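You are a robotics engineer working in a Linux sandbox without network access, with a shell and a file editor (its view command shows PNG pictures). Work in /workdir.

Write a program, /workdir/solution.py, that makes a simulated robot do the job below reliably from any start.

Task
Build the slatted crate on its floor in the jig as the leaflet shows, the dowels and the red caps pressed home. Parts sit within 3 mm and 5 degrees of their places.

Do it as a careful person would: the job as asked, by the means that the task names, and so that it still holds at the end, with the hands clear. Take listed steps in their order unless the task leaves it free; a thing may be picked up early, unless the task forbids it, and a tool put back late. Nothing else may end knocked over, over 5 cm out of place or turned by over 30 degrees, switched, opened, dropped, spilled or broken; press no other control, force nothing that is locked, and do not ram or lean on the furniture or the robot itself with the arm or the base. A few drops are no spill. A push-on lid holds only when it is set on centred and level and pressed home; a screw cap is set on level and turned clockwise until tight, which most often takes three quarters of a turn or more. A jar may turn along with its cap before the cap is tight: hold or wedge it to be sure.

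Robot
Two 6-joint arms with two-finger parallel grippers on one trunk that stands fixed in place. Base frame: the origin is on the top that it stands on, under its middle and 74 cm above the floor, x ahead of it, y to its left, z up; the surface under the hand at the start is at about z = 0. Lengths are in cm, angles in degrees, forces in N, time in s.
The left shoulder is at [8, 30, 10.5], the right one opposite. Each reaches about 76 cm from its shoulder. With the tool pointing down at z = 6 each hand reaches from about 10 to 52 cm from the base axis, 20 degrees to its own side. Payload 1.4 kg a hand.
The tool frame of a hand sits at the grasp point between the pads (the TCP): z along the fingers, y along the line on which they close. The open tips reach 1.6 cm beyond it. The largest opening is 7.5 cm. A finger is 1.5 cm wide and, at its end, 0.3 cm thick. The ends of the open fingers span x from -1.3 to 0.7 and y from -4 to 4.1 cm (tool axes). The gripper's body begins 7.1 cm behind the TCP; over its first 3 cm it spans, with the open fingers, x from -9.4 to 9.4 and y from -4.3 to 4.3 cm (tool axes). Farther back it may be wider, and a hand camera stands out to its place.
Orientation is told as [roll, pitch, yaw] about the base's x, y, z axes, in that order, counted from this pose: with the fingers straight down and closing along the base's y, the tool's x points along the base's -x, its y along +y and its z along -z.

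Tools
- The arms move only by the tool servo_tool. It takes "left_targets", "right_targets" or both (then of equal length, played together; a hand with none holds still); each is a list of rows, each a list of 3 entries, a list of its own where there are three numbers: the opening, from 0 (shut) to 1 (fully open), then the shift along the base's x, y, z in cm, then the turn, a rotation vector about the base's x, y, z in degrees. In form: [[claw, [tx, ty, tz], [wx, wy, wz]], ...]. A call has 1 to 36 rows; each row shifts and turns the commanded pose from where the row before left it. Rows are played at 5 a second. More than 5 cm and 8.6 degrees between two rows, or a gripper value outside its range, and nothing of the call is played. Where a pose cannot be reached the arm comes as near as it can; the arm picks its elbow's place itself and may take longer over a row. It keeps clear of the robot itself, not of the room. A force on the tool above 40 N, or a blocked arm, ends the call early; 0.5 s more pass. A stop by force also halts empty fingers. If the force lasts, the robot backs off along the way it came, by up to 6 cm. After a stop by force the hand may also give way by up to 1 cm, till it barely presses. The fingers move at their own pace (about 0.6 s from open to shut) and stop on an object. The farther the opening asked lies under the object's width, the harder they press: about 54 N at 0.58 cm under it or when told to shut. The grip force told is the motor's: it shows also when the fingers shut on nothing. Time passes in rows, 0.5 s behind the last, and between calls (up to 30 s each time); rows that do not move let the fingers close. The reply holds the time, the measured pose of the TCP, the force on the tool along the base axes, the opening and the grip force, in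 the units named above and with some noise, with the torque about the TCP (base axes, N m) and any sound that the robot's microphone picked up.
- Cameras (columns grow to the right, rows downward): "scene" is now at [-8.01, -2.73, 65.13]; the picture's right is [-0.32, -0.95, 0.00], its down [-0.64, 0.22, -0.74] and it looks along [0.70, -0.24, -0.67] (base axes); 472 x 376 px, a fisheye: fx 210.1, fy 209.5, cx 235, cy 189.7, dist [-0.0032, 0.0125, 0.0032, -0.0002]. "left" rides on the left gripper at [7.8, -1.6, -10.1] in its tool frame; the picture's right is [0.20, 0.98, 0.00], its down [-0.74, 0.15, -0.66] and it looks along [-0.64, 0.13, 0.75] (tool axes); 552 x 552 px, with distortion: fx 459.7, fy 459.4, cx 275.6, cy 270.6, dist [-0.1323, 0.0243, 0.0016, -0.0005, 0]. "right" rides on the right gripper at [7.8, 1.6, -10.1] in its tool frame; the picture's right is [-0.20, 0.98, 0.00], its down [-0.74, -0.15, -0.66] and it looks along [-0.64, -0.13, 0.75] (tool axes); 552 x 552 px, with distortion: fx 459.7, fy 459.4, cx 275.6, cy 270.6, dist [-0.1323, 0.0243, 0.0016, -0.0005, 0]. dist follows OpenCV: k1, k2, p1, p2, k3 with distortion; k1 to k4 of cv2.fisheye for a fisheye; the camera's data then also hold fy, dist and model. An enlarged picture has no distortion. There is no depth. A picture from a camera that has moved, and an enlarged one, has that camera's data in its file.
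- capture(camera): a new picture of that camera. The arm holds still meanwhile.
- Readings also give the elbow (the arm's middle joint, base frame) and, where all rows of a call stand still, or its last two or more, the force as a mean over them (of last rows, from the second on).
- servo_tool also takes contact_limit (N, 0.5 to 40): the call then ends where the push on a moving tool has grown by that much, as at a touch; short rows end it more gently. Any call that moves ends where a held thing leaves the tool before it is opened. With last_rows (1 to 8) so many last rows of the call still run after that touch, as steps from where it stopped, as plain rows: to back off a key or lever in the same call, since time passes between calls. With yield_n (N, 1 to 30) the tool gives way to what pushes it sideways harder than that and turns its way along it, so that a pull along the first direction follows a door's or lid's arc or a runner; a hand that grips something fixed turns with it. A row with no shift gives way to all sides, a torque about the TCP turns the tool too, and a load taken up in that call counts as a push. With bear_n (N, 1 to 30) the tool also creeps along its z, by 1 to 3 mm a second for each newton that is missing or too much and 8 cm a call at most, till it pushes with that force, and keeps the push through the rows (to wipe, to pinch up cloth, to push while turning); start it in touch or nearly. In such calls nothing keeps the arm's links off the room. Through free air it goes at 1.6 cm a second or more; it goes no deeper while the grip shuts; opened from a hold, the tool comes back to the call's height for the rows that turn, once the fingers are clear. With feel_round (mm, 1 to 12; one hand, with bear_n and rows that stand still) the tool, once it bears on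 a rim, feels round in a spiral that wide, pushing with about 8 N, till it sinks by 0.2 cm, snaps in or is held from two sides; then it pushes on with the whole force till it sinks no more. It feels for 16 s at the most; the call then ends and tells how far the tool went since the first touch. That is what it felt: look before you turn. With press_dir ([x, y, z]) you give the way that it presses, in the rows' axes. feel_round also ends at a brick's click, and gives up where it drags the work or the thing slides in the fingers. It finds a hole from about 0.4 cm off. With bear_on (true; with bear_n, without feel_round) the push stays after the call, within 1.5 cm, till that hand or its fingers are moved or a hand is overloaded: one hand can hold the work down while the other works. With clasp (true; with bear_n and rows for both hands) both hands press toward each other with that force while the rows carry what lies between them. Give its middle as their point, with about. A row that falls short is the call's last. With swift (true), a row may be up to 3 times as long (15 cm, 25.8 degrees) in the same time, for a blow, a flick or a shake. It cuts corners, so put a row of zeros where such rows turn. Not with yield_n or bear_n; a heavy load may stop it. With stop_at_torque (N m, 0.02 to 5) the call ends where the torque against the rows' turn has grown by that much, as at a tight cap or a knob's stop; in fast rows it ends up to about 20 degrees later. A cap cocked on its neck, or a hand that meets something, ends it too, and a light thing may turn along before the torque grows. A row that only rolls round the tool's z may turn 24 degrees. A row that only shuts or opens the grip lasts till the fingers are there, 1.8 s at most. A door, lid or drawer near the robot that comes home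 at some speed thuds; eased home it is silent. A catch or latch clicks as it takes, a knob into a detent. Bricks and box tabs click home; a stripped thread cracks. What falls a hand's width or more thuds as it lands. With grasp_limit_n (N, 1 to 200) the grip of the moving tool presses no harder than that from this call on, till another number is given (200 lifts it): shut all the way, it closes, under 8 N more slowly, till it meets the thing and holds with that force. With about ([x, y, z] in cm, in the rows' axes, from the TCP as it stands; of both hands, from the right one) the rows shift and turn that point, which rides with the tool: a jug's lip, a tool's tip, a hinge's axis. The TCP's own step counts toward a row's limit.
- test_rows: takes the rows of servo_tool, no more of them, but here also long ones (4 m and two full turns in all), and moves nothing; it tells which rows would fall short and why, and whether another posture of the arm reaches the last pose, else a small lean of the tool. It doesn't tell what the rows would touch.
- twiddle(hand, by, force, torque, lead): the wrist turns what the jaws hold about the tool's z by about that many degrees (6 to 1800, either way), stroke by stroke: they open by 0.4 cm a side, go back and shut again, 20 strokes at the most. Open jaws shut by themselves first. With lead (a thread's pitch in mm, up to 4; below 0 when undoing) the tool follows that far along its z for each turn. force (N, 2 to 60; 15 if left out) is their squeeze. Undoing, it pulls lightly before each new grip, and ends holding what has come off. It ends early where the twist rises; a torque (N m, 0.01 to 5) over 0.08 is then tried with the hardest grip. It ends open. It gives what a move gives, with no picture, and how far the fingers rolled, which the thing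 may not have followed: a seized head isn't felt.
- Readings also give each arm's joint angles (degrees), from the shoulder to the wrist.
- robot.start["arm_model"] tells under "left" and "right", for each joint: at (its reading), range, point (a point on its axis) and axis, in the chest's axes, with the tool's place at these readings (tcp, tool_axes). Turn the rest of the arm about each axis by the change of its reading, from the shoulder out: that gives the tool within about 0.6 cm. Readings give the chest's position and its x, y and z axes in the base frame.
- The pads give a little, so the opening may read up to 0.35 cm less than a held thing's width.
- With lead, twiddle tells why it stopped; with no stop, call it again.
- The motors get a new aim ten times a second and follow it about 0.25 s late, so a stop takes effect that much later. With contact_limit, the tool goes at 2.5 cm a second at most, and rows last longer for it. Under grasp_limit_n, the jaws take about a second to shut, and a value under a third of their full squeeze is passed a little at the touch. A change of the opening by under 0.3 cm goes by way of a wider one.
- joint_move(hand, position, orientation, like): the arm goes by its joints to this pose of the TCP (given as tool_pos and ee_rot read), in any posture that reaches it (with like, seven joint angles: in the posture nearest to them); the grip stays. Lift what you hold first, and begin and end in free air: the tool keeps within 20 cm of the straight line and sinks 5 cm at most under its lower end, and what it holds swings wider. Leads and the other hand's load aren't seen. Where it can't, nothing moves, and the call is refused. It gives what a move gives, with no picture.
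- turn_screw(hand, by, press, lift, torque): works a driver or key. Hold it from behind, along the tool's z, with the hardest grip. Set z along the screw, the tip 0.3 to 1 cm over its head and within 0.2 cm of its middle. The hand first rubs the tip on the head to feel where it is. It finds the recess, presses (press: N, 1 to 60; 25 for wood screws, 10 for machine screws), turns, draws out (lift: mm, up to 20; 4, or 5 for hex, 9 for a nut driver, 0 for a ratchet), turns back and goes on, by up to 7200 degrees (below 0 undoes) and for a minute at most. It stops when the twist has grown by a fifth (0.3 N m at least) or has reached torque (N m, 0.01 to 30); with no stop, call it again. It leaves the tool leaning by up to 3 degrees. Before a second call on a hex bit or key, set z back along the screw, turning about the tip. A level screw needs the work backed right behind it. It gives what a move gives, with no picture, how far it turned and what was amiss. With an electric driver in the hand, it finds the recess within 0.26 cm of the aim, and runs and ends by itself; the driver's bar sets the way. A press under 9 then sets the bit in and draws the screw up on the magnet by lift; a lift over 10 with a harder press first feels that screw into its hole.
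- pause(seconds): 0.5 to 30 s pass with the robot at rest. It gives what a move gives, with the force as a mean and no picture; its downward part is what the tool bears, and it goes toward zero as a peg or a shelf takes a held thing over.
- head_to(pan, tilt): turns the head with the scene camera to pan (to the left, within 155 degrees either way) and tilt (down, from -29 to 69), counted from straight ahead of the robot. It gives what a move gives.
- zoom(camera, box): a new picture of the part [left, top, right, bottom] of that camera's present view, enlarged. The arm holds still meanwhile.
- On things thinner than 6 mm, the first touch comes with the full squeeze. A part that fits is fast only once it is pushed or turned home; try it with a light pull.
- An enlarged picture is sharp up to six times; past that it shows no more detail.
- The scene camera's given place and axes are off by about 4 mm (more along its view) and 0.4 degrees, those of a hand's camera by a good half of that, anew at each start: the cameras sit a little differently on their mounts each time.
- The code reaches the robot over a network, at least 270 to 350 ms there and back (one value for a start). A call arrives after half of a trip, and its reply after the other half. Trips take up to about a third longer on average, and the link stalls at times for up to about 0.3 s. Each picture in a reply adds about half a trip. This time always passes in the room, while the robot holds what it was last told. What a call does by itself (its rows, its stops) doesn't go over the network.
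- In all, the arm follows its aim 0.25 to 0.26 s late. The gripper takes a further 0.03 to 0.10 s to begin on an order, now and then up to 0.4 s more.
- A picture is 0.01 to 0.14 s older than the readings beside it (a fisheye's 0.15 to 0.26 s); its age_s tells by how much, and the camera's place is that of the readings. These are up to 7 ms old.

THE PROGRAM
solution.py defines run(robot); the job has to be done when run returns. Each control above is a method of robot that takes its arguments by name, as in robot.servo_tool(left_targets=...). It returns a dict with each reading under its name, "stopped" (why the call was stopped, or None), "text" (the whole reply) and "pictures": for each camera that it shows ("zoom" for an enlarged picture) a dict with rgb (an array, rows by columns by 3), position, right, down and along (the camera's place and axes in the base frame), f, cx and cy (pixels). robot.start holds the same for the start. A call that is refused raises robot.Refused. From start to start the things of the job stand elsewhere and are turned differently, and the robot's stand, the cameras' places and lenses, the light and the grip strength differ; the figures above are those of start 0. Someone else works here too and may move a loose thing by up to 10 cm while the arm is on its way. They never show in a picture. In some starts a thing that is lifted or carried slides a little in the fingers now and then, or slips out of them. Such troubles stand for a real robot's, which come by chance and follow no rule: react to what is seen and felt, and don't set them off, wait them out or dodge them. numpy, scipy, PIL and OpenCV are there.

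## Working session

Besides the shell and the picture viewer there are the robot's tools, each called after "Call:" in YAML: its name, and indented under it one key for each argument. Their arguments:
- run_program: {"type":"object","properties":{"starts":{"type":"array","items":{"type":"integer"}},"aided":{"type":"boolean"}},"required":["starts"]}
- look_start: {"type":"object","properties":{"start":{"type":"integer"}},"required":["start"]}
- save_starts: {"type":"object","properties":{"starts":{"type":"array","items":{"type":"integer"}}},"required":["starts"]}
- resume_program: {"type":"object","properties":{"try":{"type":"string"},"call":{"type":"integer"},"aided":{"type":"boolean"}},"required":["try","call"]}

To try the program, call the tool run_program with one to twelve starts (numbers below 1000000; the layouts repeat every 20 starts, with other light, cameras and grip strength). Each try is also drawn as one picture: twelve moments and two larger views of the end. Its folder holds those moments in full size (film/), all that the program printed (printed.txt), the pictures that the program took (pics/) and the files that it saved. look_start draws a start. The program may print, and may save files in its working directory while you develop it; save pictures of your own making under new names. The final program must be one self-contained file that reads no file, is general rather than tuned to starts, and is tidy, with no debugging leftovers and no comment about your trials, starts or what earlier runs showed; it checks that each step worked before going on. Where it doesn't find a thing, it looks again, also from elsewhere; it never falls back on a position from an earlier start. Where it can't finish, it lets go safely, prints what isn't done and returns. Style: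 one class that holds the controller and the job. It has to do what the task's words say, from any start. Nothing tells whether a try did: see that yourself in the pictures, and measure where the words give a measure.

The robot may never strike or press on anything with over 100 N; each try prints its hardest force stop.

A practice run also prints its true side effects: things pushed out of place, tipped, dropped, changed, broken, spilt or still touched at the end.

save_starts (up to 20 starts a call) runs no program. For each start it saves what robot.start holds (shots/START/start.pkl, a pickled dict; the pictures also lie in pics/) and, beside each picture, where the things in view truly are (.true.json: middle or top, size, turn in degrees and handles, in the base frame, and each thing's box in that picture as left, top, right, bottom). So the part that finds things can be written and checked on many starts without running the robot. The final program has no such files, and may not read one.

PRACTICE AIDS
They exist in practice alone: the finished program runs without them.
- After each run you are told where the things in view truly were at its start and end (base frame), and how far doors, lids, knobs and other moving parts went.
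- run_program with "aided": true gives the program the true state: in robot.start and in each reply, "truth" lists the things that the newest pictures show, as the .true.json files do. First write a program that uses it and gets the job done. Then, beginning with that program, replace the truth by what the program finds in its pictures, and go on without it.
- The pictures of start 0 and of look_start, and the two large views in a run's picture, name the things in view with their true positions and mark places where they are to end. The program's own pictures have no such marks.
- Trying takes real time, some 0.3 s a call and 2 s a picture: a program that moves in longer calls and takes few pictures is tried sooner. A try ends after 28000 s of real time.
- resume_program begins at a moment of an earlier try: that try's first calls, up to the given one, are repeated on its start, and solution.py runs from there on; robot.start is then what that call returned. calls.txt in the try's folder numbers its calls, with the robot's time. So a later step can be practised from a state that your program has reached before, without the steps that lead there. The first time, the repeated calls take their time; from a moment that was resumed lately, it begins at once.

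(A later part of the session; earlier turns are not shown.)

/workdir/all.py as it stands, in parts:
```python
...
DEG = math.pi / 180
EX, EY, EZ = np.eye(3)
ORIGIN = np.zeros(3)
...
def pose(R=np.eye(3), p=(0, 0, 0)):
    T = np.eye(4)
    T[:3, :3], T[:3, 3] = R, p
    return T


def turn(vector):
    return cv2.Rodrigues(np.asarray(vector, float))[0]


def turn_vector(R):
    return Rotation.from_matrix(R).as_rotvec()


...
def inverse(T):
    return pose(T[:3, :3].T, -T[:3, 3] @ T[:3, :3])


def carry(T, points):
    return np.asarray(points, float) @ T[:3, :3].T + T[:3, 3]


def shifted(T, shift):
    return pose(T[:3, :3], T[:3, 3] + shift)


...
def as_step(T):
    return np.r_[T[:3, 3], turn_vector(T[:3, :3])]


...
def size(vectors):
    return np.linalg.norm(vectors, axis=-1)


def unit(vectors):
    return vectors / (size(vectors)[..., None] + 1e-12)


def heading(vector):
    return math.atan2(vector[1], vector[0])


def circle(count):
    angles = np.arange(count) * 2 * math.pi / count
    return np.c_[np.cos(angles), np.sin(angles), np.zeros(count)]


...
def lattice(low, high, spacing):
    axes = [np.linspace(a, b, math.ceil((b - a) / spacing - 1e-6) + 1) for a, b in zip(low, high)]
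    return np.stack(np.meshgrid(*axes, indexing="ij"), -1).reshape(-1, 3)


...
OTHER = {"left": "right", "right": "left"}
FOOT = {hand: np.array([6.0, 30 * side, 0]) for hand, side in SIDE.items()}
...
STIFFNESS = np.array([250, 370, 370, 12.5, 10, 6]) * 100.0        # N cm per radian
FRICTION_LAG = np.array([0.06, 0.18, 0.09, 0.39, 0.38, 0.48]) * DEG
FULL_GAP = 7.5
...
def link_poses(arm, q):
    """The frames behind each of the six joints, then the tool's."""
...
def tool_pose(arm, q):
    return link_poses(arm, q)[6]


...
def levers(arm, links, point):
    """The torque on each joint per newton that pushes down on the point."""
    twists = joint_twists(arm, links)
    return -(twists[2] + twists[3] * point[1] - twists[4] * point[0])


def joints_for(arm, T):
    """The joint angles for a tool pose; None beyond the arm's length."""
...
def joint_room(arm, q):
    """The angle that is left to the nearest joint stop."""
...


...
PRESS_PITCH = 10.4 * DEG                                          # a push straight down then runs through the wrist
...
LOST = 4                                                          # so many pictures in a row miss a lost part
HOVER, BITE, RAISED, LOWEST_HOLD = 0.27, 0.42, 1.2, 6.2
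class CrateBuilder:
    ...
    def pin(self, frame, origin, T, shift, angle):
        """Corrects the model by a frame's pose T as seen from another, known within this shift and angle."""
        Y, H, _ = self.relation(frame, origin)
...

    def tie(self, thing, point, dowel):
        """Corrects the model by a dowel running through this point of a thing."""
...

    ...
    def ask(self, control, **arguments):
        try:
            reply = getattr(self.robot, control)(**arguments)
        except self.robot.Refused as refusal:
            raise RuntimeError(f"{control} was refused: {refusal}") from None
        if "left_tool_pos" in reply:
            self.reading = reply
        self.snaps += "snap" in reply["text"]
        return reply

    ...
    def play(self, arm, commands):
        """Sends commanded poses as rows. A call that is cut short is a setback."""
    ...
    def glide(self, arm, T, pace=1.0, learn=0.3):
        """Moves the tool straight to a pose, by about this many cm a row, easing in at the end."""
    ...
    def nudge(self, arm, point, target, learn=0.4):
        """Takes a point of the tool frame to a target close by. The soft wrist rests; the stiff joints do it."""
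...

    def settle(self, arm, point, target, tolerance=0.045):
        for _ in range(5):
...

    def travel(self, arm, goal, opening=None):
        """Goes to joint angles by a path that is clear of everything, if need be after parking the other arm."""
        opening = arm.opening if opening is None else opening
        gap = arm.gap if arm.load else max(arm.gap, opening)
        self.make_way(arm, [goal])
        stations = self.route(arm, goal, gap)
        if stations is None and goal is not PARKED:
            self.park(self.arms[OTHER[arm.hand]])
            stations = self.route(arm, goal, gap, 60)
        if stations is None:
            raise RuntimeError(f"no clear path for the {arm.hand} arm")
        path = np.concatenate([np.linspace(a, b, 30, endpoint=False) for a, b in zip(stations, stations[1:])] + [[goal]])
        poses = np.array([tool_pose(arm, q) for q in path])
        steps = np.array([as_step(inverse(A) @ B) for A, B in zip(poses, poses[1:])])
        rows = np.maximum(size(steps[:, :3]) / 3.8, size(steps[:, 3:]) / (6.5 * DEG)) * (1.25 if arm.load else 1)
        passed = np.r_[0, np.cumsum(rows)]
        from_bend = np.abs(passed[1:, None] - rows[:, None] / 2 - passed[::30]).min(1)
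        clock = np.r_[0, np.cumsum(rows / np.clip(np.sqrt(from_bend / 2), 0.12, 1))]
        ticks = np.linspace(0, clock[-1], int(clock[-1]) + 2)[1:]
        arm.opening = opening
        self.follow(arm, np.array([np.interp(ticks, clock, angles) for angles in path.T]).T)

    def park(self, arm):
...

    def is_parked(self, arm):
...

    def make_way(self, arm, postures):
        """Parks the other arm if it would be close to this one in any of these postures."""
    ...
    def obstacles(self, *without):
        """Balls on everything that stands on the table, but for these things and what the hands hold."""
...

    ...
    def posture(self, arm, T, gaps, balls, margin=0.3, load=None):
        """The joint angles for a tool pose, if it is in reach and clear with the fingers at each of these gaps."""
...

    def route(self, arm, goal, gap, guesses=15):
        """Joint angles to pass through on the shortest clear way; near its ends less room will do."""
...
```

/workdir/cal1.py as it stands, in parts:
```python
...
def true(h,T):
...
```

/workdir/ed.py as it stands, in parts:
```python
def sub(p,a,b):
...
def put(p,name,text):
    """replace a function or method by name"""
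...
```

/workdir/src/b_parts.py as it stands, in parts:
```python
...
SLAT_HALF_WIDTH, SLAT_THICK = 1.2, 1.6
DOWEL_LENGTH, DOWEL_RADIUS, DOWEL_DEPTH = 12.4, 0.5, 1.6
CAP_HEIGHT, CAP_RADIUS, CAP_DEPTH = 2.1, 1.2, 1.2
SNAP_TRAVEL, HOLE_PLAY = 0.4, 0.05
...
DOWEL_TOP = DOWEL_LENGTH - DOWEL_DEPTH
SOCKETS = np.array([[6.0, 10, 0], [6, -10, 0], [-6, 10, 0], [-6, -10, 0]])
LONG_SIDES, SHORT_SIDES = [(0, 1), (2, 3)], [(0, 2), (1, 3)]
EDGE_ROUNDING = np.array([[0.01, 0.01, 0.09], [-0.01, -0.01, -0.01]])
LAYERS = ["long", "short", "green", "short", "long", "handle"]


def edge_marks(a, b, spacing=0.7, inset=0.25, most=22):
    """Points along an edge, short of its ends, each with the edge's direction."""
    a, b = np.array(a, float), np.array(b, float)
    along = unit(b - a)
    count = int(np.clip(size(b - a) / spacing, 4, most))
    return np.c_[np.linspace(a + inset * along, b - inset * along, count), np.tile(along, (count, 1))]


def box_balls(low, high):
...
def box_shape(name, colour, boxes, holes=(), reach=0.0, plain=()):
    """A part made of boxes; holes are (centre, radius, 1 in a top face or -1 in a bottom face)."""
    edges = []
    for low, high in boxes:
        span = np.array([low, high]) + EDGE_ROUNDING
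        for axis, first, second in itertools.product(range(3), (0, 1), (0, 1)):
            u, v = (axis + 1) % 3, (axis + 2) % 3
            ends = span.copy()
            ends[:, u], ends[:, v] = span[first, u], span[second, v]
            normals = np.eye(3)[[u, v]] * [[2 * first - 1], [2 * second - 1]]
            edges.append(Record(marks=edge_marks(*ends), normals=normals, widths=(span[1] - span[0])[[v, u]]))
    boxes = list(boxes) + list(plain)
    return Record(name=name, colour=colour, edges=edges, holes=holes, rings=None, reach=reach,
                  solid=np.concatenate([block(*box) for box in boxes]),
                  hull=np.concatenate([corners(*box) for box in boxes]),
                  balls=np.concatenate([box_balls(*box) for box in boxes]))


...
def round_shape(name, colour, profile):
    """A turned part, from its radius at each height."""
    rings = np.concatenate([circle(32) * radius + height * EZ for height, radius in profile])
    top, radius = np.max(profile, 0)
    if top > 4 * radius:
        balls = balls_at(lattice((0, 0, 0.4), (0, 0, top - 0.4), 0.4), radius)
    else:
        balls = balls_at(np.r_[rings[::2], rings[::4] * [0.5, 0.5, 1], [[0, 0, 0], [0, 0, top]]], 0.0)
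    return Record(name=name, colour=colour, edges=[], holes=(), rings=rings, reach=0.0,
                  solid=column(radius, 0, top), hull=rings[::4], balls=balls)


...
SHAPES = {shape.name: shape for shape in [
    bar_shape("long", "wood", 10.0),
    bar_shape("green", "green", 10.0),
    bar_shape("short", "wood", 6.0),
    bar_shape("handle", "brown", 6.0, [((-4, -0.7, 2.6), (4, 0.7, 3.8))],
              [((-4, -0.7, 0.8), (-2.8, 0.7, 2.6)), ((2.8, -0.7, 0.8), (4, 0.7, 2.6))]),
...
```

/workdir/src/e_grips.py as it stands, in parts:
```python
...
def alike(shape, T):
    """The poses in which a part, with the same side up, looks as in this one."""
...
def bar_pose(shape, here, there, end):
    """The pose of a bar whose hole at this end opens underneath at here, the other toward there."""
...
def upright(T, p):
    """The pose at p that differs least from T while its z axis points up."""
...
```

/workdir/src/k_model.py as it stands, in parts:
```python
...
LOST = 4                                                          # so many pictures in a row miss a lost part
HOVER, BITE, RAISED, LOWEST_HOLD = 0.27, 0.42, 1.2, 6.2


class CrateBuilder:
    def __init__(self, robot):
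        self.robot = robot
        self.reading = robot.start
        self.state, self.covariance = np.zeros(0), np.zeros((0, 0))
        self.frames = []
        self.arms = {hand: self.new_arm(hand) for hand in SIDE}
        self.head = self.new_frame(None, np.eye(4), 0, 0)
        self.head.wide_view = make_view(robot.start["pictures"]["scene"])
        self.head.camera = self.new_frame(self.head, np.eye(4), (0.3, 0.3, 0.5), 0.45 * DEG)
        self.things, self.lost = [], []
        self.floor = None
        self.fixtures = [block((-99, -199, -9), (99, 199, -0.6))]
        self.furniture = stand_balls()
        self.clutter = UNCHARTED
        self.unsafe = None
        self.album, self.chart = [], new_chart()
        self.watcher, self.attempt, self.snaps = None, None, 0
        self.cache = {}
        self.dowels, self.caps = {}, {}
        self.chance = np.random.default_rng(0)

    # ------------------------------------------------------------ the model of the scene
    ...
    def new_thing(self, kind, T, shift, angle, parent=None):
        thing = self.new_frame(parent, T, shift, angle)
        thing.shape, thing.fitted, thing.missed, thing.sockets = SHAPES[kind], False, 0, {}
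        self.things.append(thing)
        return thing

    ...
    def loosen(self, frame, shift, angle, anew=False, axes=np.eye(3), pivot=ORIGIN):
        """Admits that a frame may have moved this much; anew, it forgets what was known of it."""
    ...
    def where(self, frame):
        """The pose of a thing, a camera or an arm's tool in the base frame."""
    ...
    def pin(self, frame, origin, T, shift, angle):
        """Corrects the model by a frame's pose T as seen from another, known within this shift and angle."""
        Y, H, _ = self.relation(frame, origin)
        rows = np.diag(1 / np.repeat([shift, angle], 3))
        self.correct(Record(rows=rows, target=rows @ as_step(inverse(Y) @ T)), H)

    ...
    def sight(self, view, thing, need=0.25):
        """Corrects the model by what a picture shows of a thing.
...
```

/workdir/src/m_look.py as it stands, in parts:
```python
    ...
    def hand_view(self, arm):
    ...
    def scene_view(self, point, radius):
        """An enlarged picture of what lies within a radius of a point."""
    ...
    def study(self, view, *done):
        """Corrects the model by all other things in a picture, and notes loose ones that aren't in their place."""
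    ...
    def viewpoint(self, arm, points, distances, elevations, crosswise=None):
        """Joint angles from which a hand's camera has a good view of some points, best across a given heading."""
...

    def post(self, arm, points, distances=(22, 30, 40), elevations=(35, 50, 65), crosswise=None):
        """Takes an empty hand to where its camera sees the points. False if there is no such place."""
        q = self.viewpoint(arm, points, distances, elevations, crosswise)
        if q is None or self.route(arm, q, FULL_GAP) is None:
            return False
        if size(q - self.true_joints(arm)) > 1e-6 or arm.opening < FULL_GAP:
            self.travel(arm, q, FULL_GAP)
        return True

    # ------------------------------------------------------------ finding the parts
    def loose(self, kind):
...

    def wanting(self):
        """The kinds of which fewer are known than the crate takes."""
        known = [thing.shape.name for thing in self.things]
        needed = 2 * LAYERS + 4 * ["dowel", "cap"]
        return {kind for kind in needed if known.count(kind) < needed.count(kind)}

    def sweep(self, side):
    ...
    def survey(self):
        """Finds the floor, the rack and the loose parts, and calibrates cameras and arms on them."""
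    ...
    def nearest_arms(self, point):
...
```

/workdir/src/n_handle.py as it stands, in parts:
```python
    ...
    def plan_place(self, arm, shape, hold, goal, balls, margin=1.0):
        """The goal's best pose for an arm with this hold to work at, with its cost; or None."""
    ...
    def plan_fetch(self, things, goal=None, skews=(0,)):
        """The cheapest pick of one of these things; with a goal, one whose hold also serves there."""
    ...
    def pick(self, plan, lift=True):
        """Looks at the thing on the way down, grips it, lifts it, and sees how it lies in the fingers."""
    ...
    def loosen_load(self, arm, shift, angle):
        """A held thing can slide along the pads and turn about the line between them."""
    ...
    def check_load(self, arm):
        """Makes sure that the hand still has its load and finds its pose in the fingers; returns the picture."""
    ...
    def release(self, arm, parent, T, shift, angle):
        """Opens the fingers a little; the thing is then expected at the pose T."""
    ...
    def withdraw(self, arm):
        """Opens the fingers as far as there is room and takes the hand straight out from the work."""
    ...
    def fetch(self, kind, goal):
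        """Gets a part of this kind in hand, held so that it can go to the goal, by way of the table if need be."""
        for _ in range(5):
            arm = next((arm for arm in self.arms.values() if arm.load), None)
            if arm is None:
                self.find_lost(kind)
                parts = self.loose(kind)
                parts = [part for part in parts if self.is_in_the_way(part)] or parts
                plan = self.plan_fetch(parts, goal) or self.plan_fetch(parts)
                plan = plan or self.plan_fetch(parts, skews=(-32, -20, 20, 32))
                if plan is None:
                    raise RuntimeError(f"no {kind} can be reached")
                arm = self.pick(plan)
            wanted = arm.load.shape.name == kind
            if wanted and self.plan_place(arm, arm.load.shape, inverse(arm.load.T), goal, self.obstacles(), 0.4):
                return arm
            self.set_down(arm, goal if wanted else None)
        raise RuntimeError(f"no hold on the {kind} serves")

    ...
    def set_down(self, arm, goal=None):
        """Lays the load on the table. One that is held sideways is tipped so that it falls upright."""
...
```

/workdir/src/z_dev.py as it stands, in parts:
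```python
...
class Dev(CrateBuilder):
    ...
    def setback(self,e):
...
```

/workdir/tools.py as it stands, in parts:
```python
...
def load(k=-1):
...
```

```bash
cd /workdir; cat c23.py | head -20; cat > c43.py <<'E'
import pickle,glob,numpy as np,sys
np.set_printoptions(precision=1,suppress=True,linewidth=200)
for f in sorted(glob.glob('runs/018_*/log.pkl')):
    L=pickle.load(open(f,'rb')); F=[]
    for e in L:
        for t in e[3].get('truth') or []:
            if 'floor' in t['name']: F.append((e[0],t))
    a,b=F[0][1],F[-1][1]
    print(f[5:17],F[-1][0],(np.array(b['centre'])-a['centre'])*10,{k:(a[k],b[k]) for k in a if 'turn' in k})
L=pickle.load(open('runs/018_start216/log.pkl','rb'))
for t in [e for e in L if e[3].get('truth')][-1][3]['truth']: print(t)
E
python c43.py | cut -c1-260
```

```text
from lib2 import *
from tools import *
told={h:Record(hand=h,parent=Record(T=pose(p=FOOT[h]))) for h in SIDE}
def tp(r,h): return pose(Rotation.from_euler('xyz',r[h+'_ee_rot'],degrees=True).as_matrix(),r[h+'_tool_pos'])@POINT_DOWN
if __name__=='__main__':
  for s in (0,2,6):
    L=pickle.load(open(f'runs/013_start{s}/log.pkl','rb')); last=L[0][3]; M={'left':[],'right':[]}
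    for n,name,kw,r,_ in L:
        if name=='servo_tool':
            h=list(kw)[0][:-8]; rows=kw[h+'_targets']
            if max(size(np.r_[x[1],x[2]]) for x in rows)<1e-6 and s==0: print(n,rows[0][0].__round__(2),(joints_for(told[h],tp(r,h))-joints_for(told[h],tp(last,h)))/DEG)
        if 'left_tool_pos' in r: last=r
        for h in SIDE:
            if h in r['pictures']:
                p=r['pictures'][h]; M[h].append(as_step(inverse(CAMERA_MOUNT[h])@inverse(tp(last,h))@pose(np.array([p['right'],p['down'],p['along']]).T,p['position']))*[10,10,10,57.3,57.3,57.3])
    for h in M: print(s,h,M[h][0],np.median(M[h],0),np.std(M[h],0))
  print(p['position'].tolist(),p['right'].tolist())
018_start201 65 [0. 0. 0.] {}Traceback (most recent call last):
  File "/workdir/c43.py", line 8, in <module>
    a,b=F[0][1],F[-1][1]
        ~^^^
IndexError: list index out of range
```

```bash
cd /workdir; python - <<'E' | cut -c1-220
import pickle,glob,numpy as np,sys
L=pickle.load(open('runs/018_start216/log.pkl','rb'))
for t in [e for e in L if e[3].get('truth')][-1][3]['truth']: print(t)
E
cat runs/018_start216/printed.txt | tail -30 | cut -c1-1500; ls shots/16; python -c "
import json,glob
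for f in glob.glob('/workdir/shots/16/pics/*scene*.true.json'):
    for t in json.load(open(f)): 
        print(str(t)[:200])
" | grep -i -E 'floor|jig'
```

```text
{'name': 'long drilled slat', 'centre': [41.4, 40.0, 3.6], 'size': [24.0, 2.4, 1.6], 'yaw': 90.0, 'tilt': 0, 'foot_top_z': [2.8, 4.4]}
{'name': 'long drilled slat', 'centre': [41.3, 40.0, 10.0], 'size': [24.0, 2.4, 1.6], 'yaw': -90.0, 'tilt': 0, 'foot_top_z': [9.2, 10.8]}
{'name': 'short drilled slat', 'centre': [35.4, 50.0, 5.2], 'size': [16.0, 2.4, 1.6], 'yaw': 180.0, 'tilt': 0, 'foot_top_z': [4.4, 6.0]}
{'name': 'short drilled slat', 'centre': [35.5, 50.0, 8.4], 'size': [16.0, 2.4, 1.6], 'yaw': -1.0, 'tilt': 0, 'foot_top_z': [7.6, 9.2]}
{'name': 'green slat', 'centre': [41.4, 39.9, 6.8], 'size': [24.0, 2.4, 1.6], 'yaw': -91.0, 'tilt': 0, 'foot_top_z': [6.0, 7.6]}
{'name': 'green slat', 'centre': [29.3, 40.1, 6.8], 'size': [24.0, 2.4, 1.6], 'yaw': -90.0, 'tilt': 0, 'foot_top_z': [6.0, 7.6]}
{'name': 'short drilled slat', 'centre': [35.3, 30.0, 5.2], 'size': [16.0, 2.4, 1.6], 'yaw': 179.0, 'tilt': 0, 'foot_top_z': [4.4, 6.0]}
{'name': 'short drilled slat', 'centre': [35.3, 30.0, 8.4], 'size': [16.0, 2.4, 1.6], 'yaw': 0.0, 'tilt': 0, 'foot_top_z': [7.6, 9.2]}
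{'name': 'long drilled slat', 'centre': [29.4, 40.1, 10.0], 'size': [24.0, 2.4, 1.6], 'yaw': -91.0, 'tilt': 0, 'foot_top_z': [9.2, 10.8]}
{'name': 'long drilled slat', 'centre': [29.3, 40.0, 3.6], 'size': [24.0, 2.4, 1.6], 'yaw': -90.0, 'tilt': 0, 'foot_top_z': [2.8, 4.4]}
{'name': 'crate handle', 'centre': [35.5, 50.0, 13.1], 'size': [16.0, 2.4, 4.6], 'yaw': -1.0, 'tilt': 0, 'foot_top_z': [10.8, 15.4]}
{'name': 'crate handle', 'centre': [35.2, 30.0, 13.1], 'size': [16.0, 2.4, 4.6], 'yaw': -1.0, 'tilt': 0, 'foot_top_z': [10.8, 15.4]}
{'name': 'corner dowel', 'centre': [29.4, 50.0, 7.4], 'size': [1.0, 1.0, 12.4], 'yaw': 14.0, 'tilt': 0, 'foot_top_z': [1.2, 13.6]}
{'name': 'corner dowel', 'centre': [29.3, 30.0, 7.4], 'size': [1.0, 1.0, 12.4], 'yaw': -45.0, 'tilt': 0, 'foot_top_z': [1.2, 13.6]}
{'name': 'dowel cap', 'centre': [41.4, 50.0, 13.5], 'size': [2.4, 2.4, 2.1], 'yaw': -50.0, 'tilt': 0, 'foot_top_z': [12.5, 14.6]}
{'name': 'dowel cap', 'centre': [29.3, 30.0, 13.5], 'size': [2.4, 2.4, 2.1], 'yaw': 89.0, 'tilt': 0, 'foot_top_z': [12.5, 14.6]}
done calls 1531 pics 595 real 4248 cpu 84 left 0
pics
start.pkl
```

View /workdir/runs/018_start216/film.png

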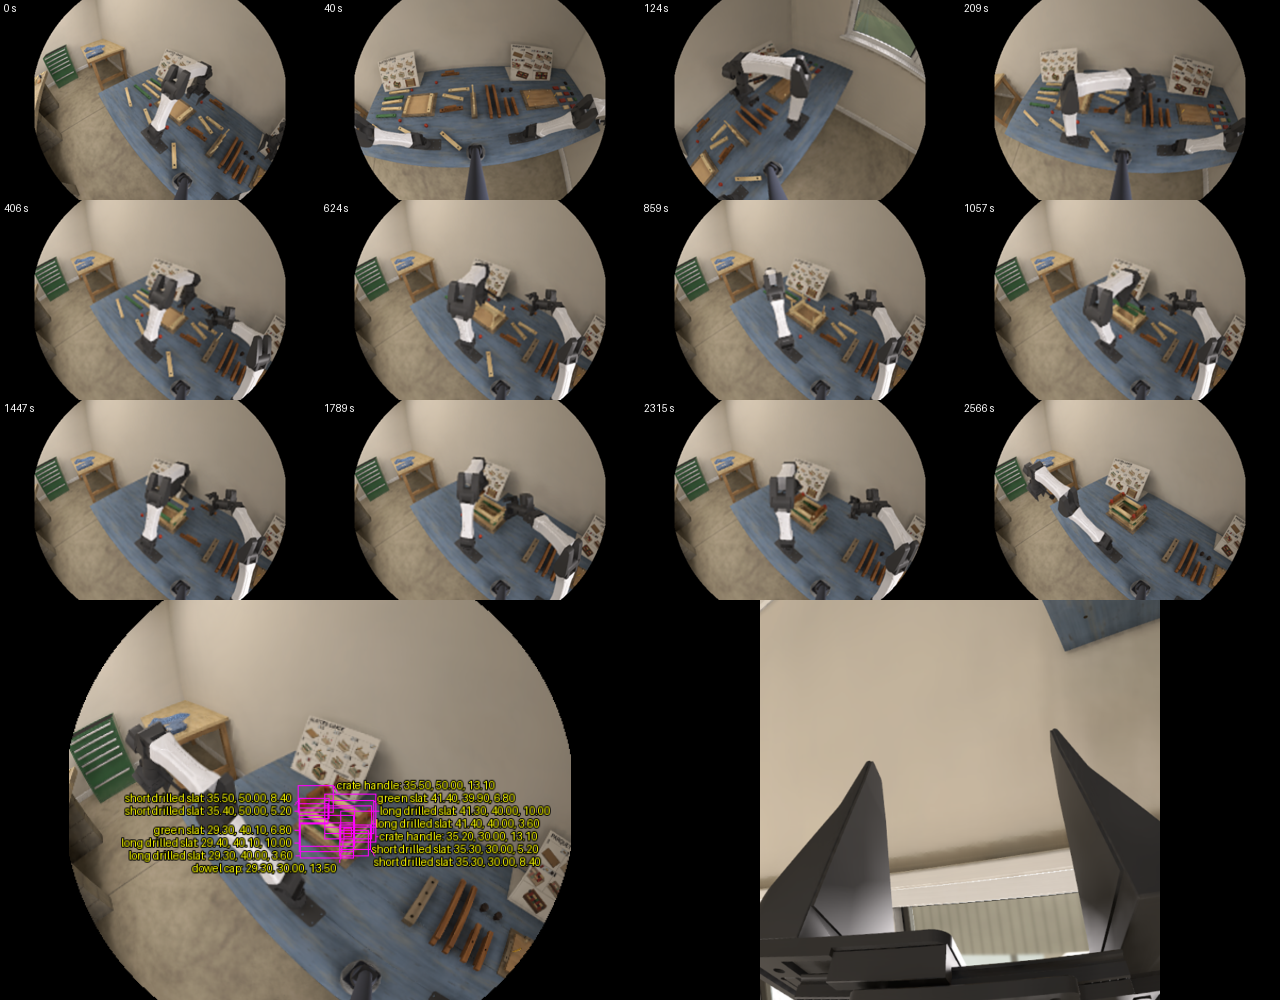

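```bash
cd /workdir; cat > src/p_job.py <<'E'
    # ------------------------------------------------------------ fitting the parts
    # A place takes one kind of part at its sockets. The part meets the work at the level `mouth` and ends at `level`.

    def on_floor(self, point):
        return carry(self.floor.T, point)

    def mouth(self, socket):
        """Where the next part meets the work at a socket: at the top of its dowel, if it has one."""
        if socket in self.dowels:
            return carry(self.where(self.dowels[socket]), DOWEL_LENGTH * EZ)
        return self.on_floor(SOCKETS[socket])

    def seat(self, place, part=None):
        """The pose in which a part ends in a place; of those that are alike, the one nearest to how it is turned."""
        shape, T = SHAPES[place.kind], self.where(part)
        points = self.on_floor(SOCKETS[place.sockets] + place.level * EZ)
        if shape.reach:
            return bar_pose(shape, *points, math.copysign(1, (points[0] - points[1]) @ T[:3, 0]))
        return upright(T, points[0])

    def off_seat(self, place, part):
        """How far each corner of a part is from where it is to end."""
        return carry(self.where(part) - self.seat(place, part), part.shape.hull)

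    def sockets_by_end(self, place, part):
        along = carry(inverse(self.where(part)), self.on_floor(SOCKETS[place.sockets]))[:, 0]
        return dict(zip(np.copysign(1, along), place.sockets))

    def assign(self, place, part):
        place.part, part.place, part.fitted = part, place, True
        if place.kind == "dowel":
            self.dowels[place.sockets[0]] = part
        else:
            part.sockets = self.sockets_by_end(place, part)

    def disturb(self, sockets, lean):
        """After a touch the floor may have shifted, and the dowels, these most, lean otherwise with all on them."""
        self.loosen(self.floor, (0.03, 0.03, 0), (0, 0, 0.15 * DEG))
        for socket, dowel in self.dowels.items():
            if dowel.parent is self.floor:
                self.loosen(dowel, 0, (EX + EY) * (lean if socket in sockets else lean / 2))
        for part in self.things:
            if part.sockets and part.parent is self.floor:
                self.loosen(part, (0.3, 0.3, 0), (0, 0, 2 * DEG))
            for end, socket in part.sockets.items():
                self.tie(part, end * part.shape.reach * EX, self.dowels[socket])

    def watch(self, arm):
        """Sees the load and the work under it with every camera that is in place."""
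        if arm.load.sockets:
            self.disturb(arm.load.sockets.values(), 0.8 * DEG)
        self.study(self.check_load(arm), arm.load)
        if not self.is_parked(self.arms[OTHER[arm.hand]]):
            self.study(self.hand_view(self.arms[OTHER[arm.hand]]))
        self.study(self.scene_view((2 * self.where(arm.load)[:3, 3] + self.on_floor(5 * EZ)) / 3, 15))

    def bring(self, arm, goal, points):
        """Carries the load over its goal and posts the other hand to watch these points from the side."""
        hold = inverse(arm.load.T)
        T = self.plan_place(arm, arm.load.shape, hold, goal, self.obstacles(), 0.4)[1]
        postures = [joints_for(arm, shifted(T, rise * EZ) @ hold) for rise in goal.rises]
        self.attempt = arm, postures[0]
        self.study(self.scene_view(self.on_floor(6 * EZ), 16))
        self.make_way(arm, postures)
        self.travel(arm, postures[0])
        around = (points[:, None] + lattice((-1.2, -1.2, -2.5), (1.2, 1.2, 2.5), 2.5)).reshape(-1, 3)
        self.post(self.arms[OTHER[arm.hand]], around, (24, 30, 37, 46), (12, 22, 34), heading(points.mean(0) + 9 * EX))
        self.loosen_load(arm, 0.1, DEG)
        self.watch(arm)

    def line_up(self, arm, wanted, point):
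        """Steers and watches in turn until the load has the pose wanted(), with most care for one point of it."""
        load, slant = arm.load, (0.9 if arm.load.shape.reach > 8 else 1.3) * DEG
        for attempt in range(6):
            step = as_step(inverse(self.where(load)) @ wanted())
            if size(step[:3]) > 0.6 or size(step[3:]) > slant:
                self.glide(arm, wanted() @ inverse(load.T), 0.5)
            self.settle(arm, carry(load.T, point), carry(wanted(), point))
            self.say("  settled", (carry(self.where(load), point) - carry(wanted(), point)) * 10)  #DEV
            self.watch(arm)
            miss = carry(self.where(load), point) - carry(wanted(), point)
            tilt = turn_vector((inverse(self.where(load)) @ wanted())[:3, :3])
            self.say("  line_up", miss * 10, tilt / DEG)  #DEV
            if max(size(miss * [1, 1, 0.4]) / 0.15, size(tilt) / (1.3 * slant)) < 1 + attempt / 6:
                self.settle(arm, carry(load.T, point), carry(wanted(), point), 0.055)
                return
        raise RuntimeError(f"the {load.shape.label} won't line up")

    def feed(self, arm, point, target):
        """Feeds a point of the load down to a target just below; True if nothing held it back."""
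        grasped, aim = carry(arm.load.T, point), target
        for _ in range(3):
            self.nudge(arm, grasped, aim, 0)
            behind = (carry(self.where(arm), grasped) - target)[2]
            self.say("  feed", (carry(self.where(arm), grasped) - target) * 10, self.reading[arm.hand + "_wrist_force"])  #DEV
            if behind < 0.15 or self.reading[arm.hand + "_wrist_force"][2] > 9:
                break
            aim = aim - min(behind, 0.2) * EZ
        return behind < 0.22

    def insert(self, arm, socket, point, posed):
        """Gets a point of the load past the mouth at a socket; posed(p) is the load's pose with that point at p."""
        load = arm.load
        for aside in ASIDES:
            self.line_up(arm, lambda: posed(self.mouth(socket) + aside + HOVER * EZ), point)
            free = self.feed(arm, point, self.mouth(socket) + aside - BITE * EZ)
            self.disturb([socket], 0.5 * DEG)
            self.loosen_load(arm, 0.04, 1.5 * DEG)
            if load.sockets or not free:
                self.watch(arm)
            else:
                self.study(self.check_load(arm), load)
            if free and self.has_entered(load, point, socket):
                return
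            here = carry(self.where(load), point)
            self.nudge(arm, carry(load.T, point), np.r_[here[:2], self.mouth(socket)[2] + HOVER + 0.1], 0)
            self.disturb([socket], DEG)
            self.loosen_load(arm, 0.1, 2 * DEG)
            self.watch(arm)
        raise RuntimeError(f"the {load.shape.label} won't go in")

    def has_entered(self, part, point, socket):
        miss = carry(self.where(part), point) - self.mouth(socket)
        self.say("  entered", socket, miss * 10)  #DEV
        return miss[2] < -0.21 and size(miss[:2]) < 0.6

    def thread(self, arm, place):
        """Gets the tops of two dowels into the holes of the held bar, one end after the other."""
        bar, sockets = arm.load, self.sockets_by_end(place, arm.load)

        def hole(end):
            return np.array([end * bar.shape.reach, 0, -SLAT_THICK / 2])

        def tilted(end, p, rise):
            return bar_pose(bar.shape, p, self.mouth(sockets[-end]) + rise * EZ, end)

        def ease(end):
            q = joints_for(arm, tilted(end, self.mouth(sockets[end]) + HOVER * EZ, RAISED) @ inverse(bar.T))
            return -9 if q is None else min(joint_room(arm, q), 6 * DEG) - carry(bar.T, hole(end))[0] * 1e-4

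        first = max(sockets, key=ease)
        for end, rise in ((first, RAISED), (-first, -BITE - 0.1)):
            self.insert(arm, sockets[end], hole(end), lambda p: tilted(end, p, rise))
            bar.sockets[end] = sockets[end]
        if not self.has_entered(bar, hole(first), sockets[first]):
            raise RuntimeError(f"the {bar.shape.label} came off its first dowel")

    def deliver(self, place):
        """Fetches a part and gets it started in its place; returns the arm that holds it."""
        depth = place.mouth - place.level
        goal = Record(poses=alike(SHAPES[place.kind], self.seat(place)), rises=(depth + 1.2, max(depth - 2, 0.15)))
        arm = self.fetch(place.kind, goal)
        self.bring(arm, goal, self.on_floor(SOCKETS[place.sockets] + place.mouth * EZ))
        self.snapped = False
        if arm.load.shape.reach:
            self.thread(arm, place)
        else:
            self.insert(arm, place.sockets[0], ORIGIN, lambda p: upright(self.where(arm.load), p))
        self.assign(place, arm.load)
        return arm

    def let_down(self, arm):
        """Sets two dowels upright by the bar on them, and lowers it as far as there is room for the hand."""
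        bar, balls = arm.load, self.obstacles()
        rise = max(min(self.off_seat(bar.place, bar)[:, 2].mean(), bar.place.mouth - bar.place.level - 1), 0.1)
        seated = self.seat(bar.place, bar) @ inverse(bar.T)
        self.glide(arm, shifted(seated, rise * EZ), 0.3, learn=0)
        while rise > 0.5 and self.posture(arm, shifted(seated, (rise - 0.5) * EZ), (2.4, 3.4), balls, 0.4) is not None:
            rise -= 0.5
        self.glide(arm, shifted(seated, rise * EZ), 0.6, learn=0)
        self.say("  let down", round(rise, 1), (self.where(arm) - shifted(seated, rise * EZ))[:3, 3] * 10, self.reading[arm.hand + "_wrist_force"])  #DEV

    def press(self, arm):
        """Slides the load down, then pushes harder and harder, each joint giving its share, until it snaps in."""
        way = self.off_seat(arm.load.place, arm.load)[:, 2].mean() - SNAP_TRAVEL - 0.05
        if way > 0.15:
            self.glide(arm, shifted(self.where(arm), -way * EZ), 0.25, learn=0)
        start, links = arm.q, link_poses(arm.told, arm.q)
        lever = levers(arm, links, links[6][:3, 3])
        sinking = joints_for(arm.told, shifted(links[6], -0.1 * EZ)) - start
        rest, lag = start, FRICTION_LAG * np.clip(sinking / (0.1 * DEG), -1, 1)
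        for force in (12, 17, 21, 25, 29, 33, 37):
            self.play(arm, [tool_pose(arm.told, rest + lag + force * lever / STIFFNESS)])
            sunk = links[6][2, 3] - tool_pose(arm.told, arm.q)[2, 3]
            rest = start + sinking * sunk / 0.1
            self.say("  press", force, self.snapped, round(way, 2), (tool_pose(arm.told, arm.q) - links[6])[:3, 3] * 10, self.reading[arm.hand + "_wrist_force"])  #DEV
            if self.snapped or sunk > 1.2:
                break
        self.play(arm, [tool_pose(arm.told, rest)])

    def set_upright(self, arm):
        """Swings a dowel about its foot, by itself or by its cap, until it stands upright."""
        part = arm.load
        self.disturb(part.place.sockets, DEG * len(part.sockets))
        self.loosen_load(arm, 0.15, 2 * DEG)
        self.watch(arm)
        foot = self.on_floor(SOCKETS[part.place.sockets[0]] - DOWEL_DEPTH * EZ)
        grasped = carry(part.T, carry(inverse(part.T), EZ) * EZ)
        stem = carry(self.where(arm), grasped) - foot
        self.say("  upright", stem[:2] * 10)  #DEV
        if size(stem[:2]) > 0.1:
            swing = pose(turn(np.cross(unit(stem), EZ)), foot)
            self.glide(arm, swing @ shifted(self.where(arm), -foot), 0.3, learn=0)
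        self.settle(arm, grasped, foot + size(stem) * EZ, 0.07)

    def leave(self, arm):
        """Lets go of a fitted part, which is then expected in its seat, and takes the hand away."""
        part, place = arm.load, arm.load.place
        rise = 0 if self.snapped or part.shape.reach else SNAP_TRAVEL / 2
        parent, T = self.floor, self.seat(place, part)
        if place.kind == "cap":
            parent = self.dowels[place.sockets[0]]
            T = self.where(parent) @ pose(p=(DOWEL_LENGTH - CAP_DEPTH) * EZ)
        self.release(arm, parent, shifted(T, rise * EZ), (0.03, 0.03, 0.02 + rise), 0.002)
        self.withdraw(arm)
        self.disturb(place.sockets, 1.3 * DEG)

    def drive_home(self, arm, regripped=False):
        """Takes the fitted load to its seat and lets go; a first hold that is too slanted is no good for pressing."""
        if arm.load.shape.reach:
            self.let_down(arm)
        else:
            if regripped or abs(math.asin(-self.where(arm)[2, 0]) - PRESS_PITCH) < 13 * DEG:
                self.press(arm)
            self.set_upright(arm)
        self.leave(arm)

    def regrip(self, part):
        plan = self.plan_fetch([part])
        if plan is None:
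            raise RuntimeError(f"the {part.shape.label} can't be reached in its place")
        return self.pick(plan, lift=False)

    def is_home(self, place):
        """Whether a part that was let go is still there, and was heard to snap in or is seen down in its seat."""
        part = place.part
        views = [self.study(self.scene_view(self.on_floor(6 * EZ), 16), part)]
        views += [self.study(self.hand_view(arm), part) for arm in self.arms.values() if not self.is_parked(arm)]
        for doubt in (0, 0.3, 1.5) if part.shape.reach else (0,):
            self.loosen(part, doubt * EZ, doubt * EY / 30)
            seen = [self.sight(view, part, 0.3) for view in views]
            if False not in seen:
                break
        self.say("  home", doubt, [fit and round(fit.support, 2) for fit in seen], self.off_seat(place, part).min(0) * 10, self.off_seat(place, part).max(0) * 10)  #DEV
        if False in seen and not any(seen) and not self.snapped:
            part.missed = LOST
            raise RuntimeError(f"the {part.shape.label} isn't in its place")
        if not self.snapped and self.off_seat(place, part)[:, 2].max() > (0.35 if part.shape.reach else 0.2):
            return False
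        level = np.array([0.002, 0.002, 1]) if part.shape.reach else 1
        self.pin(part, self.floor, inverse(self.floor.T) @ self.seat(place, part), (9, 9, 0.02), level)
        return True

    def fit(self, place):
        """Fits a part in its place, or goes on from where a setback left that."""
        self.find_lost(place)
        if place.part is None:
            self.drive_home(self.deliver(place))
        if not self.is_home(place):
            self.drive_home(self.regrip(place.part), regripped=True)
            if not self.is_home(place):
                raise RuntimeError(f"the {place.part.shape.label} won't go home")

    def square_up(self):
        """Sees from two sides that the crate stands upright, and draws it so by its caps if it leans."""
        caps = [part for part in self.things if part.shape.name == "cap"]
        tops = self.on_floor(SOCKETS + DOWEL_TOP * EZ)
        for tolerance in (0.15, 0.16, 0.18, 0.2, 0.22, 0.25):
            for arm in self.nearest_arms(tops.mean(0)):
                if self.post(arm, np.r_[tops, self.on_floor(SOCKETS)], (28, 35, 44), (30, 45, 60), 0.0):
                    self.study(self.hand_view(arm))
            self.study(self.scene_view(self.on_floor(6 * EZ), 16))
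            leans = [size(self.off_seat(cap.place, cap).mean(0)[:2]) for cap in caps]
            self.say("  square", *(self.off_seat(cap.place, cap).mean(0) * 10 for cap in caps))  #DEV
            if max(leans) < tolerance:
                return
            arm = self.regrip(caps[np.argmax(leans)])
            self.set_upright(arm)
            self.leave(arm)
        raise RuntimeError("the crate leans")

    # ------------------------------------------------------------ the job

    def persist(self, step, *arguments):
        """Takes a step. After a setback it frees the hands and tries again, shunning the posture that it was in."""
        for arm in self.arms.values():
            arm.shunned = []
        for attempt in range(TRIES):
            try:
                if attempt:
                    self.free_hands()
                return step(*arguments)
            except (RuntimeError, ValueError) as setback:
                self.setback(setback)  #DEV
                print(f"Setback: {setback}.")
                if self.attempt:
                    self.attempt[0].shunned.append(self.attempt[1])
                self.attempt = None
                if attempt == TRIES - 1:
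                    raise

    def assemble(self):
        """Follows the leaflet. The dowels farthest from the arm by the rack come first."""
        for dowel in self.loose("dowel")[:1]:
            foot = FOOT[self.nearest_arms(self.where(dowel)[:3, 3])[0].hand]
            self.todo.sort(key=lambda place: (place.kind == "dowel") * -size(self.seat(place)[:3, 3] - foot))
        while self.todo:
            self.persist(self.fit, self.todo[0])
            self.todo.pop(0)
        self.persist(self.square_up)

    def stand_back(self):
        """Puts down what a hand still holds, and parks both arms."""
        self.free_hands()
        for arm in self.arms.values():
            if arm.load:
                self.set_down(arm)
        for arm in self.arms.values():
            self.park(arm)

    def build(self):
        try:
            self.survey()
            self.assemble()
            print("The crate is built.")
        except (RuntimeError, ValueError) as setback:
            left = [SHAPES[place.kind].label for place in self.todo] or ["setting the crate upright"]
            print(f"Stopped because {setback}. Not done: {', '.join(left)}.")
        try:
            self.persist(self.stand_back)
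        except (RuntimeError, ValueError) as setback:
            print(f"Not done: taking the hands clear, because {setback}.")


def run(robot):
    CrateBuilder(robot).build()
E
python - <<'E'
from ed import *
import re,glob
# labels
sub('b_','''LONG_SIDES, SHORT_SIDES = [(0, 1), (2, 3)], [(0, 2), (1, 3)]
''','''LONG_SIDES, SHORT_SIDES = [[0, 1], [2, 3]], [[0, 2], [1, 3]]
''')
sub('b_','''LAYERS = ["long", "short", "green", "short", "long", "handle"]
''','''LAYERS = ["long", "short", "green", "short", "long", "handle"]


def leaflet():
    """The places of the parts, in the order in which they are fitted."""
    steps = [("dowel", [socket], 0.0, -DOWEL_DEPTH) for socket in range(len(SOCKETS))]
    for layer, kind in enumerate(LAYERS):
        steps += [(kind, side, DOWEL_TOP, layer * SLAT_THICK) for side in (SHORT_SIDES if layer % 2 else LONG_SIDES)]
    steps += [("cap", [socket], DOWEL_TOP, DOWEL_TOP - CAP_DEPTH) for socket in range(len(SOCKETS))]
    return [Record(kind=kind, sockets=at, mouth=mouth, level=level, part=None) for kind, at, mouth, level in steps]
''')
sub('b_','''    return Record(name=name, colour=colour, edges=edges,''','''    label = name if len(boxes) > 1 else name + " slat"
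    return Record(name=name, label=label, colour=colour, edges=edges,''')
sub('b_','Record(name=name, colour=colour, edges=[],','Record(name=name, label=name, colour=colour, edges=[],')
p=glob.glob('src/n_*')[0]; s=open(p).read()
s=re.sub(r'\{((thing\.)?shape)\.name\}',r'{\1.label}',s).replace('{kind}','{SHAPES[kind].label}').replace("                self.find_lost(kind)\n",""); open(p,'w').write(s)
sub('k_','''HOVER, BITE, RAISED, LOWEST_HOLD = 0.27, 0.42, 1.2, 6.2
''','''TRIES = 8
HOVER, BITE, RAISED = 0.27, 0.46, 1.25                            # over and past a mouth; a bar's far end over its own
ASIDES = np.r_[np.zeros((2, 3)), 0.13 * circle(4)]                # where a part is tried round a mouth
''')
sub('k_','''        self.watcher, self.attempt, self.snaps = None, None, 0
        self.cache = {}
        self.dowels, self.caps = {}, {}
''','''        self.cache = {}
        self.todo, self.dowels = leaflet(), {}
        self.attempt, self.snapped = None, False
''')
sub('k_','''rows = np.diag(1 / np.repeat([shift, angle], 3))''','''rows = np.diag(1 / np.r_[shift * np.ones(3), angle * np.ones(3)])''')
sub('k_','''        thing.shape, thing.fitted, thing.missed, thing.sockets = SHAPES[kind], False, 0, {}
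''','''        thing.shape, thing.missed = SHAPES[kind], 0
        thing.fitted, thing.place, thing.sockets = False, None, {}
''')
sub('l_','''self.snaps += "snap" in''','''self.snapped |= "snap" in''')
sub('l_','''            raise RuntimeError(f"no clear path for the {arm.hand} arm")
''','''            raise RuntimeError(f"no clear path for the {arm.hand} arm")
        self.go_along(arm, stations, opening)

    def go_along(self, arm, stations, opening):
        """Goes from one set of joint angles to the next, slowly at the bends."""
''')
sub('l_','''        path = np.concatenate([np.linspace(a, b, 30, endpoint=False) for a, b in zip(stations, stations[1:])] + [[goal]])
''','''        path = np.concatenate([*np.linspace(stations[:-1], stations[1:], 30, endpoint=False, axis=1), stations[-1:]])
''')
put('m_','post','''
    def post(self, arm, points, distances=(22, 30, 40), elevations=(35, 50, 65), crosswise=None):
        """Takes an empty hand to where its camera sees the points. False if there is no such place."""
        q = self.viewpoint(arm, points, distances, elevations, crosswise)
        stations = None if q is None else self.route(arm, q, FULL_GAP)
        if stations is not None and (size(q - stations[0]) > 1e-6 or arm.opening < FULL_GAP):
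            self.go_along(arm, stations, FULL_GAP)
        return stations is not None
''')
put('m_','wanting','''
    def wanting(self):
        """The kinds of which fewer are known than the crate takes."""
        known, needed = [thing.shape.name for thing in self.things], [place.kind for place in leaflet()]
        return {kind for kind in needed if known.count(kind) < needed.count(kind)}
''')
E
sed -n 1,140p src/d_map.py
```

```text
# ---------------------------------------------------------------- the chart of the table
# A chart is a grid over the table, level with the tops of lying slats. Each cell holds
# its tint in the newest picture, and the tint of all that came nearest to the table's.

CELL = 0.15
CHART_LOW, CHART_HIGH = np.array([-15.0, -99]), np.array([75.0, 99])


def tint(rgb):
    """Warmth (red against blue), greenness and brightness, all as logarithms."""
    red, green, blue = np.moveaxis(np.log(rgb + np.float32(6)), -1, 0)
    return np.stack([red - blue, 2 * green - red - blue, green], -1)


def table_tint(views):
    """The tint of the table, the coolest wide surface in these pictures."""
    tints = []
    for view in views:
        points = lattice((0, -70, 0), (66, 70, 0), 2.0)
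        uv = project(view, points)
        shown = in_frame(view, uv)
        uv = uv[shown][~hidden(view.screen, view.T[:3, 3], points[shown])]
        tints += list(tint(sample(view.rgb, uv[None])[0])) if len(uv) else []
    tints = np.array(tints)
    return np.median(tints[tints[:, 0] < np.percentile(tints[:, 0], 15) + 0.25], 0)


def tint_off_table(view, rgb):
    """Tint counted from the table's; what is nearly overexposed gets back the warmth it lost."""
    return tint(rgb) - view.camera.table + np.clip(rgb[..., :1] / 25 - 9, 0, 1) * [0.3, 0, 0]


def has_colour(tints, colour):
    warm, green, bright = np.moveaxis(tints, -1, 0)
    if colour == "table":
        return (warm < 0.27) & (np.abs(green) < 0.3)
    if colour == "paper":
        return (warm + bright / 2 > 0.33) & (warm < 0.7) & (np.abs(green) < 0.2)
    if colour == "wood":
        return (warm + np.clip(bright, 0, 0.4) / 3 > 0.33) & (np.abs(green - 0.15) < 0.3) & (warm - green - bright < 0.8)
    if colour == "green":
        return green > 0.42
    if colour == "brown":
        return (warm > 0.6) & (green > -0.3 * warm) & (green < 0.3) & (warm - green - bright > 0.8)
    return (warm > 0.8) & (green < -0.3 * warm)


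def new_chart():
    grid = np.zeros(np.round((CHART_HIGH - CHART_LOW) / CELL).astype(int), np.float32)
    unseen = np.dstack([grid + np.nan] * 3)
    return Record(tint=unseen, barest=unseen.copy(), holes=grid, rods=grid.copy())


def cell_points(cells, height=0.0):
    return np.concatenate([CHART_LOW + CELL * cells, np.full(cells.shape[:-1] + (1,), height)], -1)


def read_chart(layer, points):
    cells = np.clip(np.round((points[..., :2] - CHART_LOW) / CELL).astype(int), 0, np.array(layer.shape[:2]) - 1)
    return layer[cells[..., 0], cells[..., 1]]


def disc(radius):
    return cv2.getStructuringElement(cv2.MORPH_ELLIPSE, (2 * round(radius / CELL) + 1,) * 2)


def hole_score(grey):
    """How well a slat's hole, dark in a lighter face, fits at each cell."""
    grey = cv2.GaussianBlur(np.log(grey + 8), (0, 0), 0.7)
    gx, gy = cv2.Sobel(grey, -1, 1, 0) / 8, cv2.Sobel(grey, -1, 0, 1) / 8
    norm = np.hypot(gx, gy) + 0.035
    y, x = np.mgrid[-6:7, -6:7].astype(np.float32)
    radius = np.hypot(x, y) + 1e-6
    ring = np.exp(-0.5 * ((radius - 0.5 / CELL) / 0.6) ** 2)
    ring /= ring.sum() * radius
    return cv2.filter2D(gx / norm, -1, ring * x) + cv2.filter2D(gy / norm, -1, ring * y)


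def rod_score(view, feet):
    """How well a dowel that stands in the rack fits at each of these places."""
    across = unit(np.cross(feet - view.T[:3, 3], EZ)) * 0.85
    score, left = np.zeros(len(feet)), np.arange(len(feet))
    for height in (12.5, 10.7, 8.9, 7.1, 5.3):
        if not len(left):
            return score * 0
        points = feet[left] + height * EZ
        uv = project(view, np.array([points, points + across[left], points - across[left], feet[left] + 14.2 * EZ]))
        inside = in_frame(view, uv).all(0)
        left, uv = left[inside], np.round(uv[:, inside]).astype(int)
        tones = tones_of(view)[uv[..., 1], uv[..., 0]]
        worth = edge_worth(size(tones[1:] - tones[0]) / 2, tones[0, :, 0]).min(0)
        wooden = has_colour(tint_off_table(view, view.rgb[uv[0, :, 1], uv[0, :, 0]]), "wood")
        score[left] += worth / 5
        left = left[wooden & (worth > 0.15)]
    left = left[~hidden(view.screen, view.T[:3, 3], feet[left] + 13.5 * EZ)]
    return score * np.isin(np.arange(len(feet)), left)


def add_to_chart(chart, view, screen=()):
    """Enters what a picture shows, leaving out what the robot or the screen hides."""
    eye = view.T[:3, 3]
    coarse = np.stack(np.mgrid[:len(chart.holes):4, :len(chart.holes[0]):4], -1)
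    points = cell_points(coarse + 1.5, SLAT_THICK)
    shown = in_frame(view, project(view, points), 6) & (unit(eye - points)[..., 2] > 0.45)
    shown[shown] = ~hidden(np.concatenate([view.screen, *screen]), eye, points[shown], 0.4)
    if not shown.any():
        return
    (a, b), (c, d) = coarse[shown].min(0), coarse[shown].max(0) + 4
    cells = np.stack(np.mgrid[a:c, b:d], -1)
    shown = shown.repeat(4, 0).repeat(4, 1)[a:c, b:d]
    rgb = sample(view.rgb, project(view, cell_points(cells, SLAT_THICK))).astype(np.float32)
    tints = tint_off_table(view, cv2.GaussianBlur(rgb, (0, 0), 1.0))
    barer = shown & ~(size(chart.barest[a:c, b:d, :2]) < size(tints[..., :2]))
    chart.tint[a:c, b:d][shown], chart.barest[a:c, b:d][barer] = tints[shown], tints[barer]
    chart.holes[a:c, b:d] = np.maximum(chart.holes[a:c, b:d], hole_score(rgb.mean(2)) * shown)


def add_rods(chart, view):
    """Enters where a picture may show a dowel that stands in the rack."""
    feet = cell_points(np.stack(np.mgrid[:len(chart.holes):2, :len(chart.holes[0]):2], -1) + 0.5)
    shown = in_frame(view, project(view, feet + 9 * EZ)) & (unit(view.T[:3, 3] - feet - 13 * EZ)[..., 2] > 0.25)
    score = np.zeros(shown.shape)
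    score[shown] = rod_score(view, feet[shown])
    chart.rods += cv2.dilate(score.repeat(2, 0).repeat(2, 1), disc(0.5))
    view.cache.clear()


def chart_holes(chart):
    peaks = (chart.holes == cv2.dilate(chart.holes, disc(1.0))) & (chart.holes > 0.74)
    return cell_points(np.argwhere(peaks))


def chart_bars(chart):
    """Likely slats and handles as (kind, pose), the likeliest first: a hole at the end of a strip of one colour."""
    rays, roundness, found = circle(240), cv2.dilate(chart.holes, disc(0.3)), []
    for hole, kind in itertools.product(chart_holes(chart), ("green", "long", "handle", "short")):
        shape = SHAPES[kind]
        strip = lattice((1, -0.6, 0), (2 * shape.reach - 1, 0.6, 0), 0.6)
        points = hole + rays[:, None] * strip[:, :1] + np.cross(EZ, rays)[:, None] * strip[:, 1:2]
```

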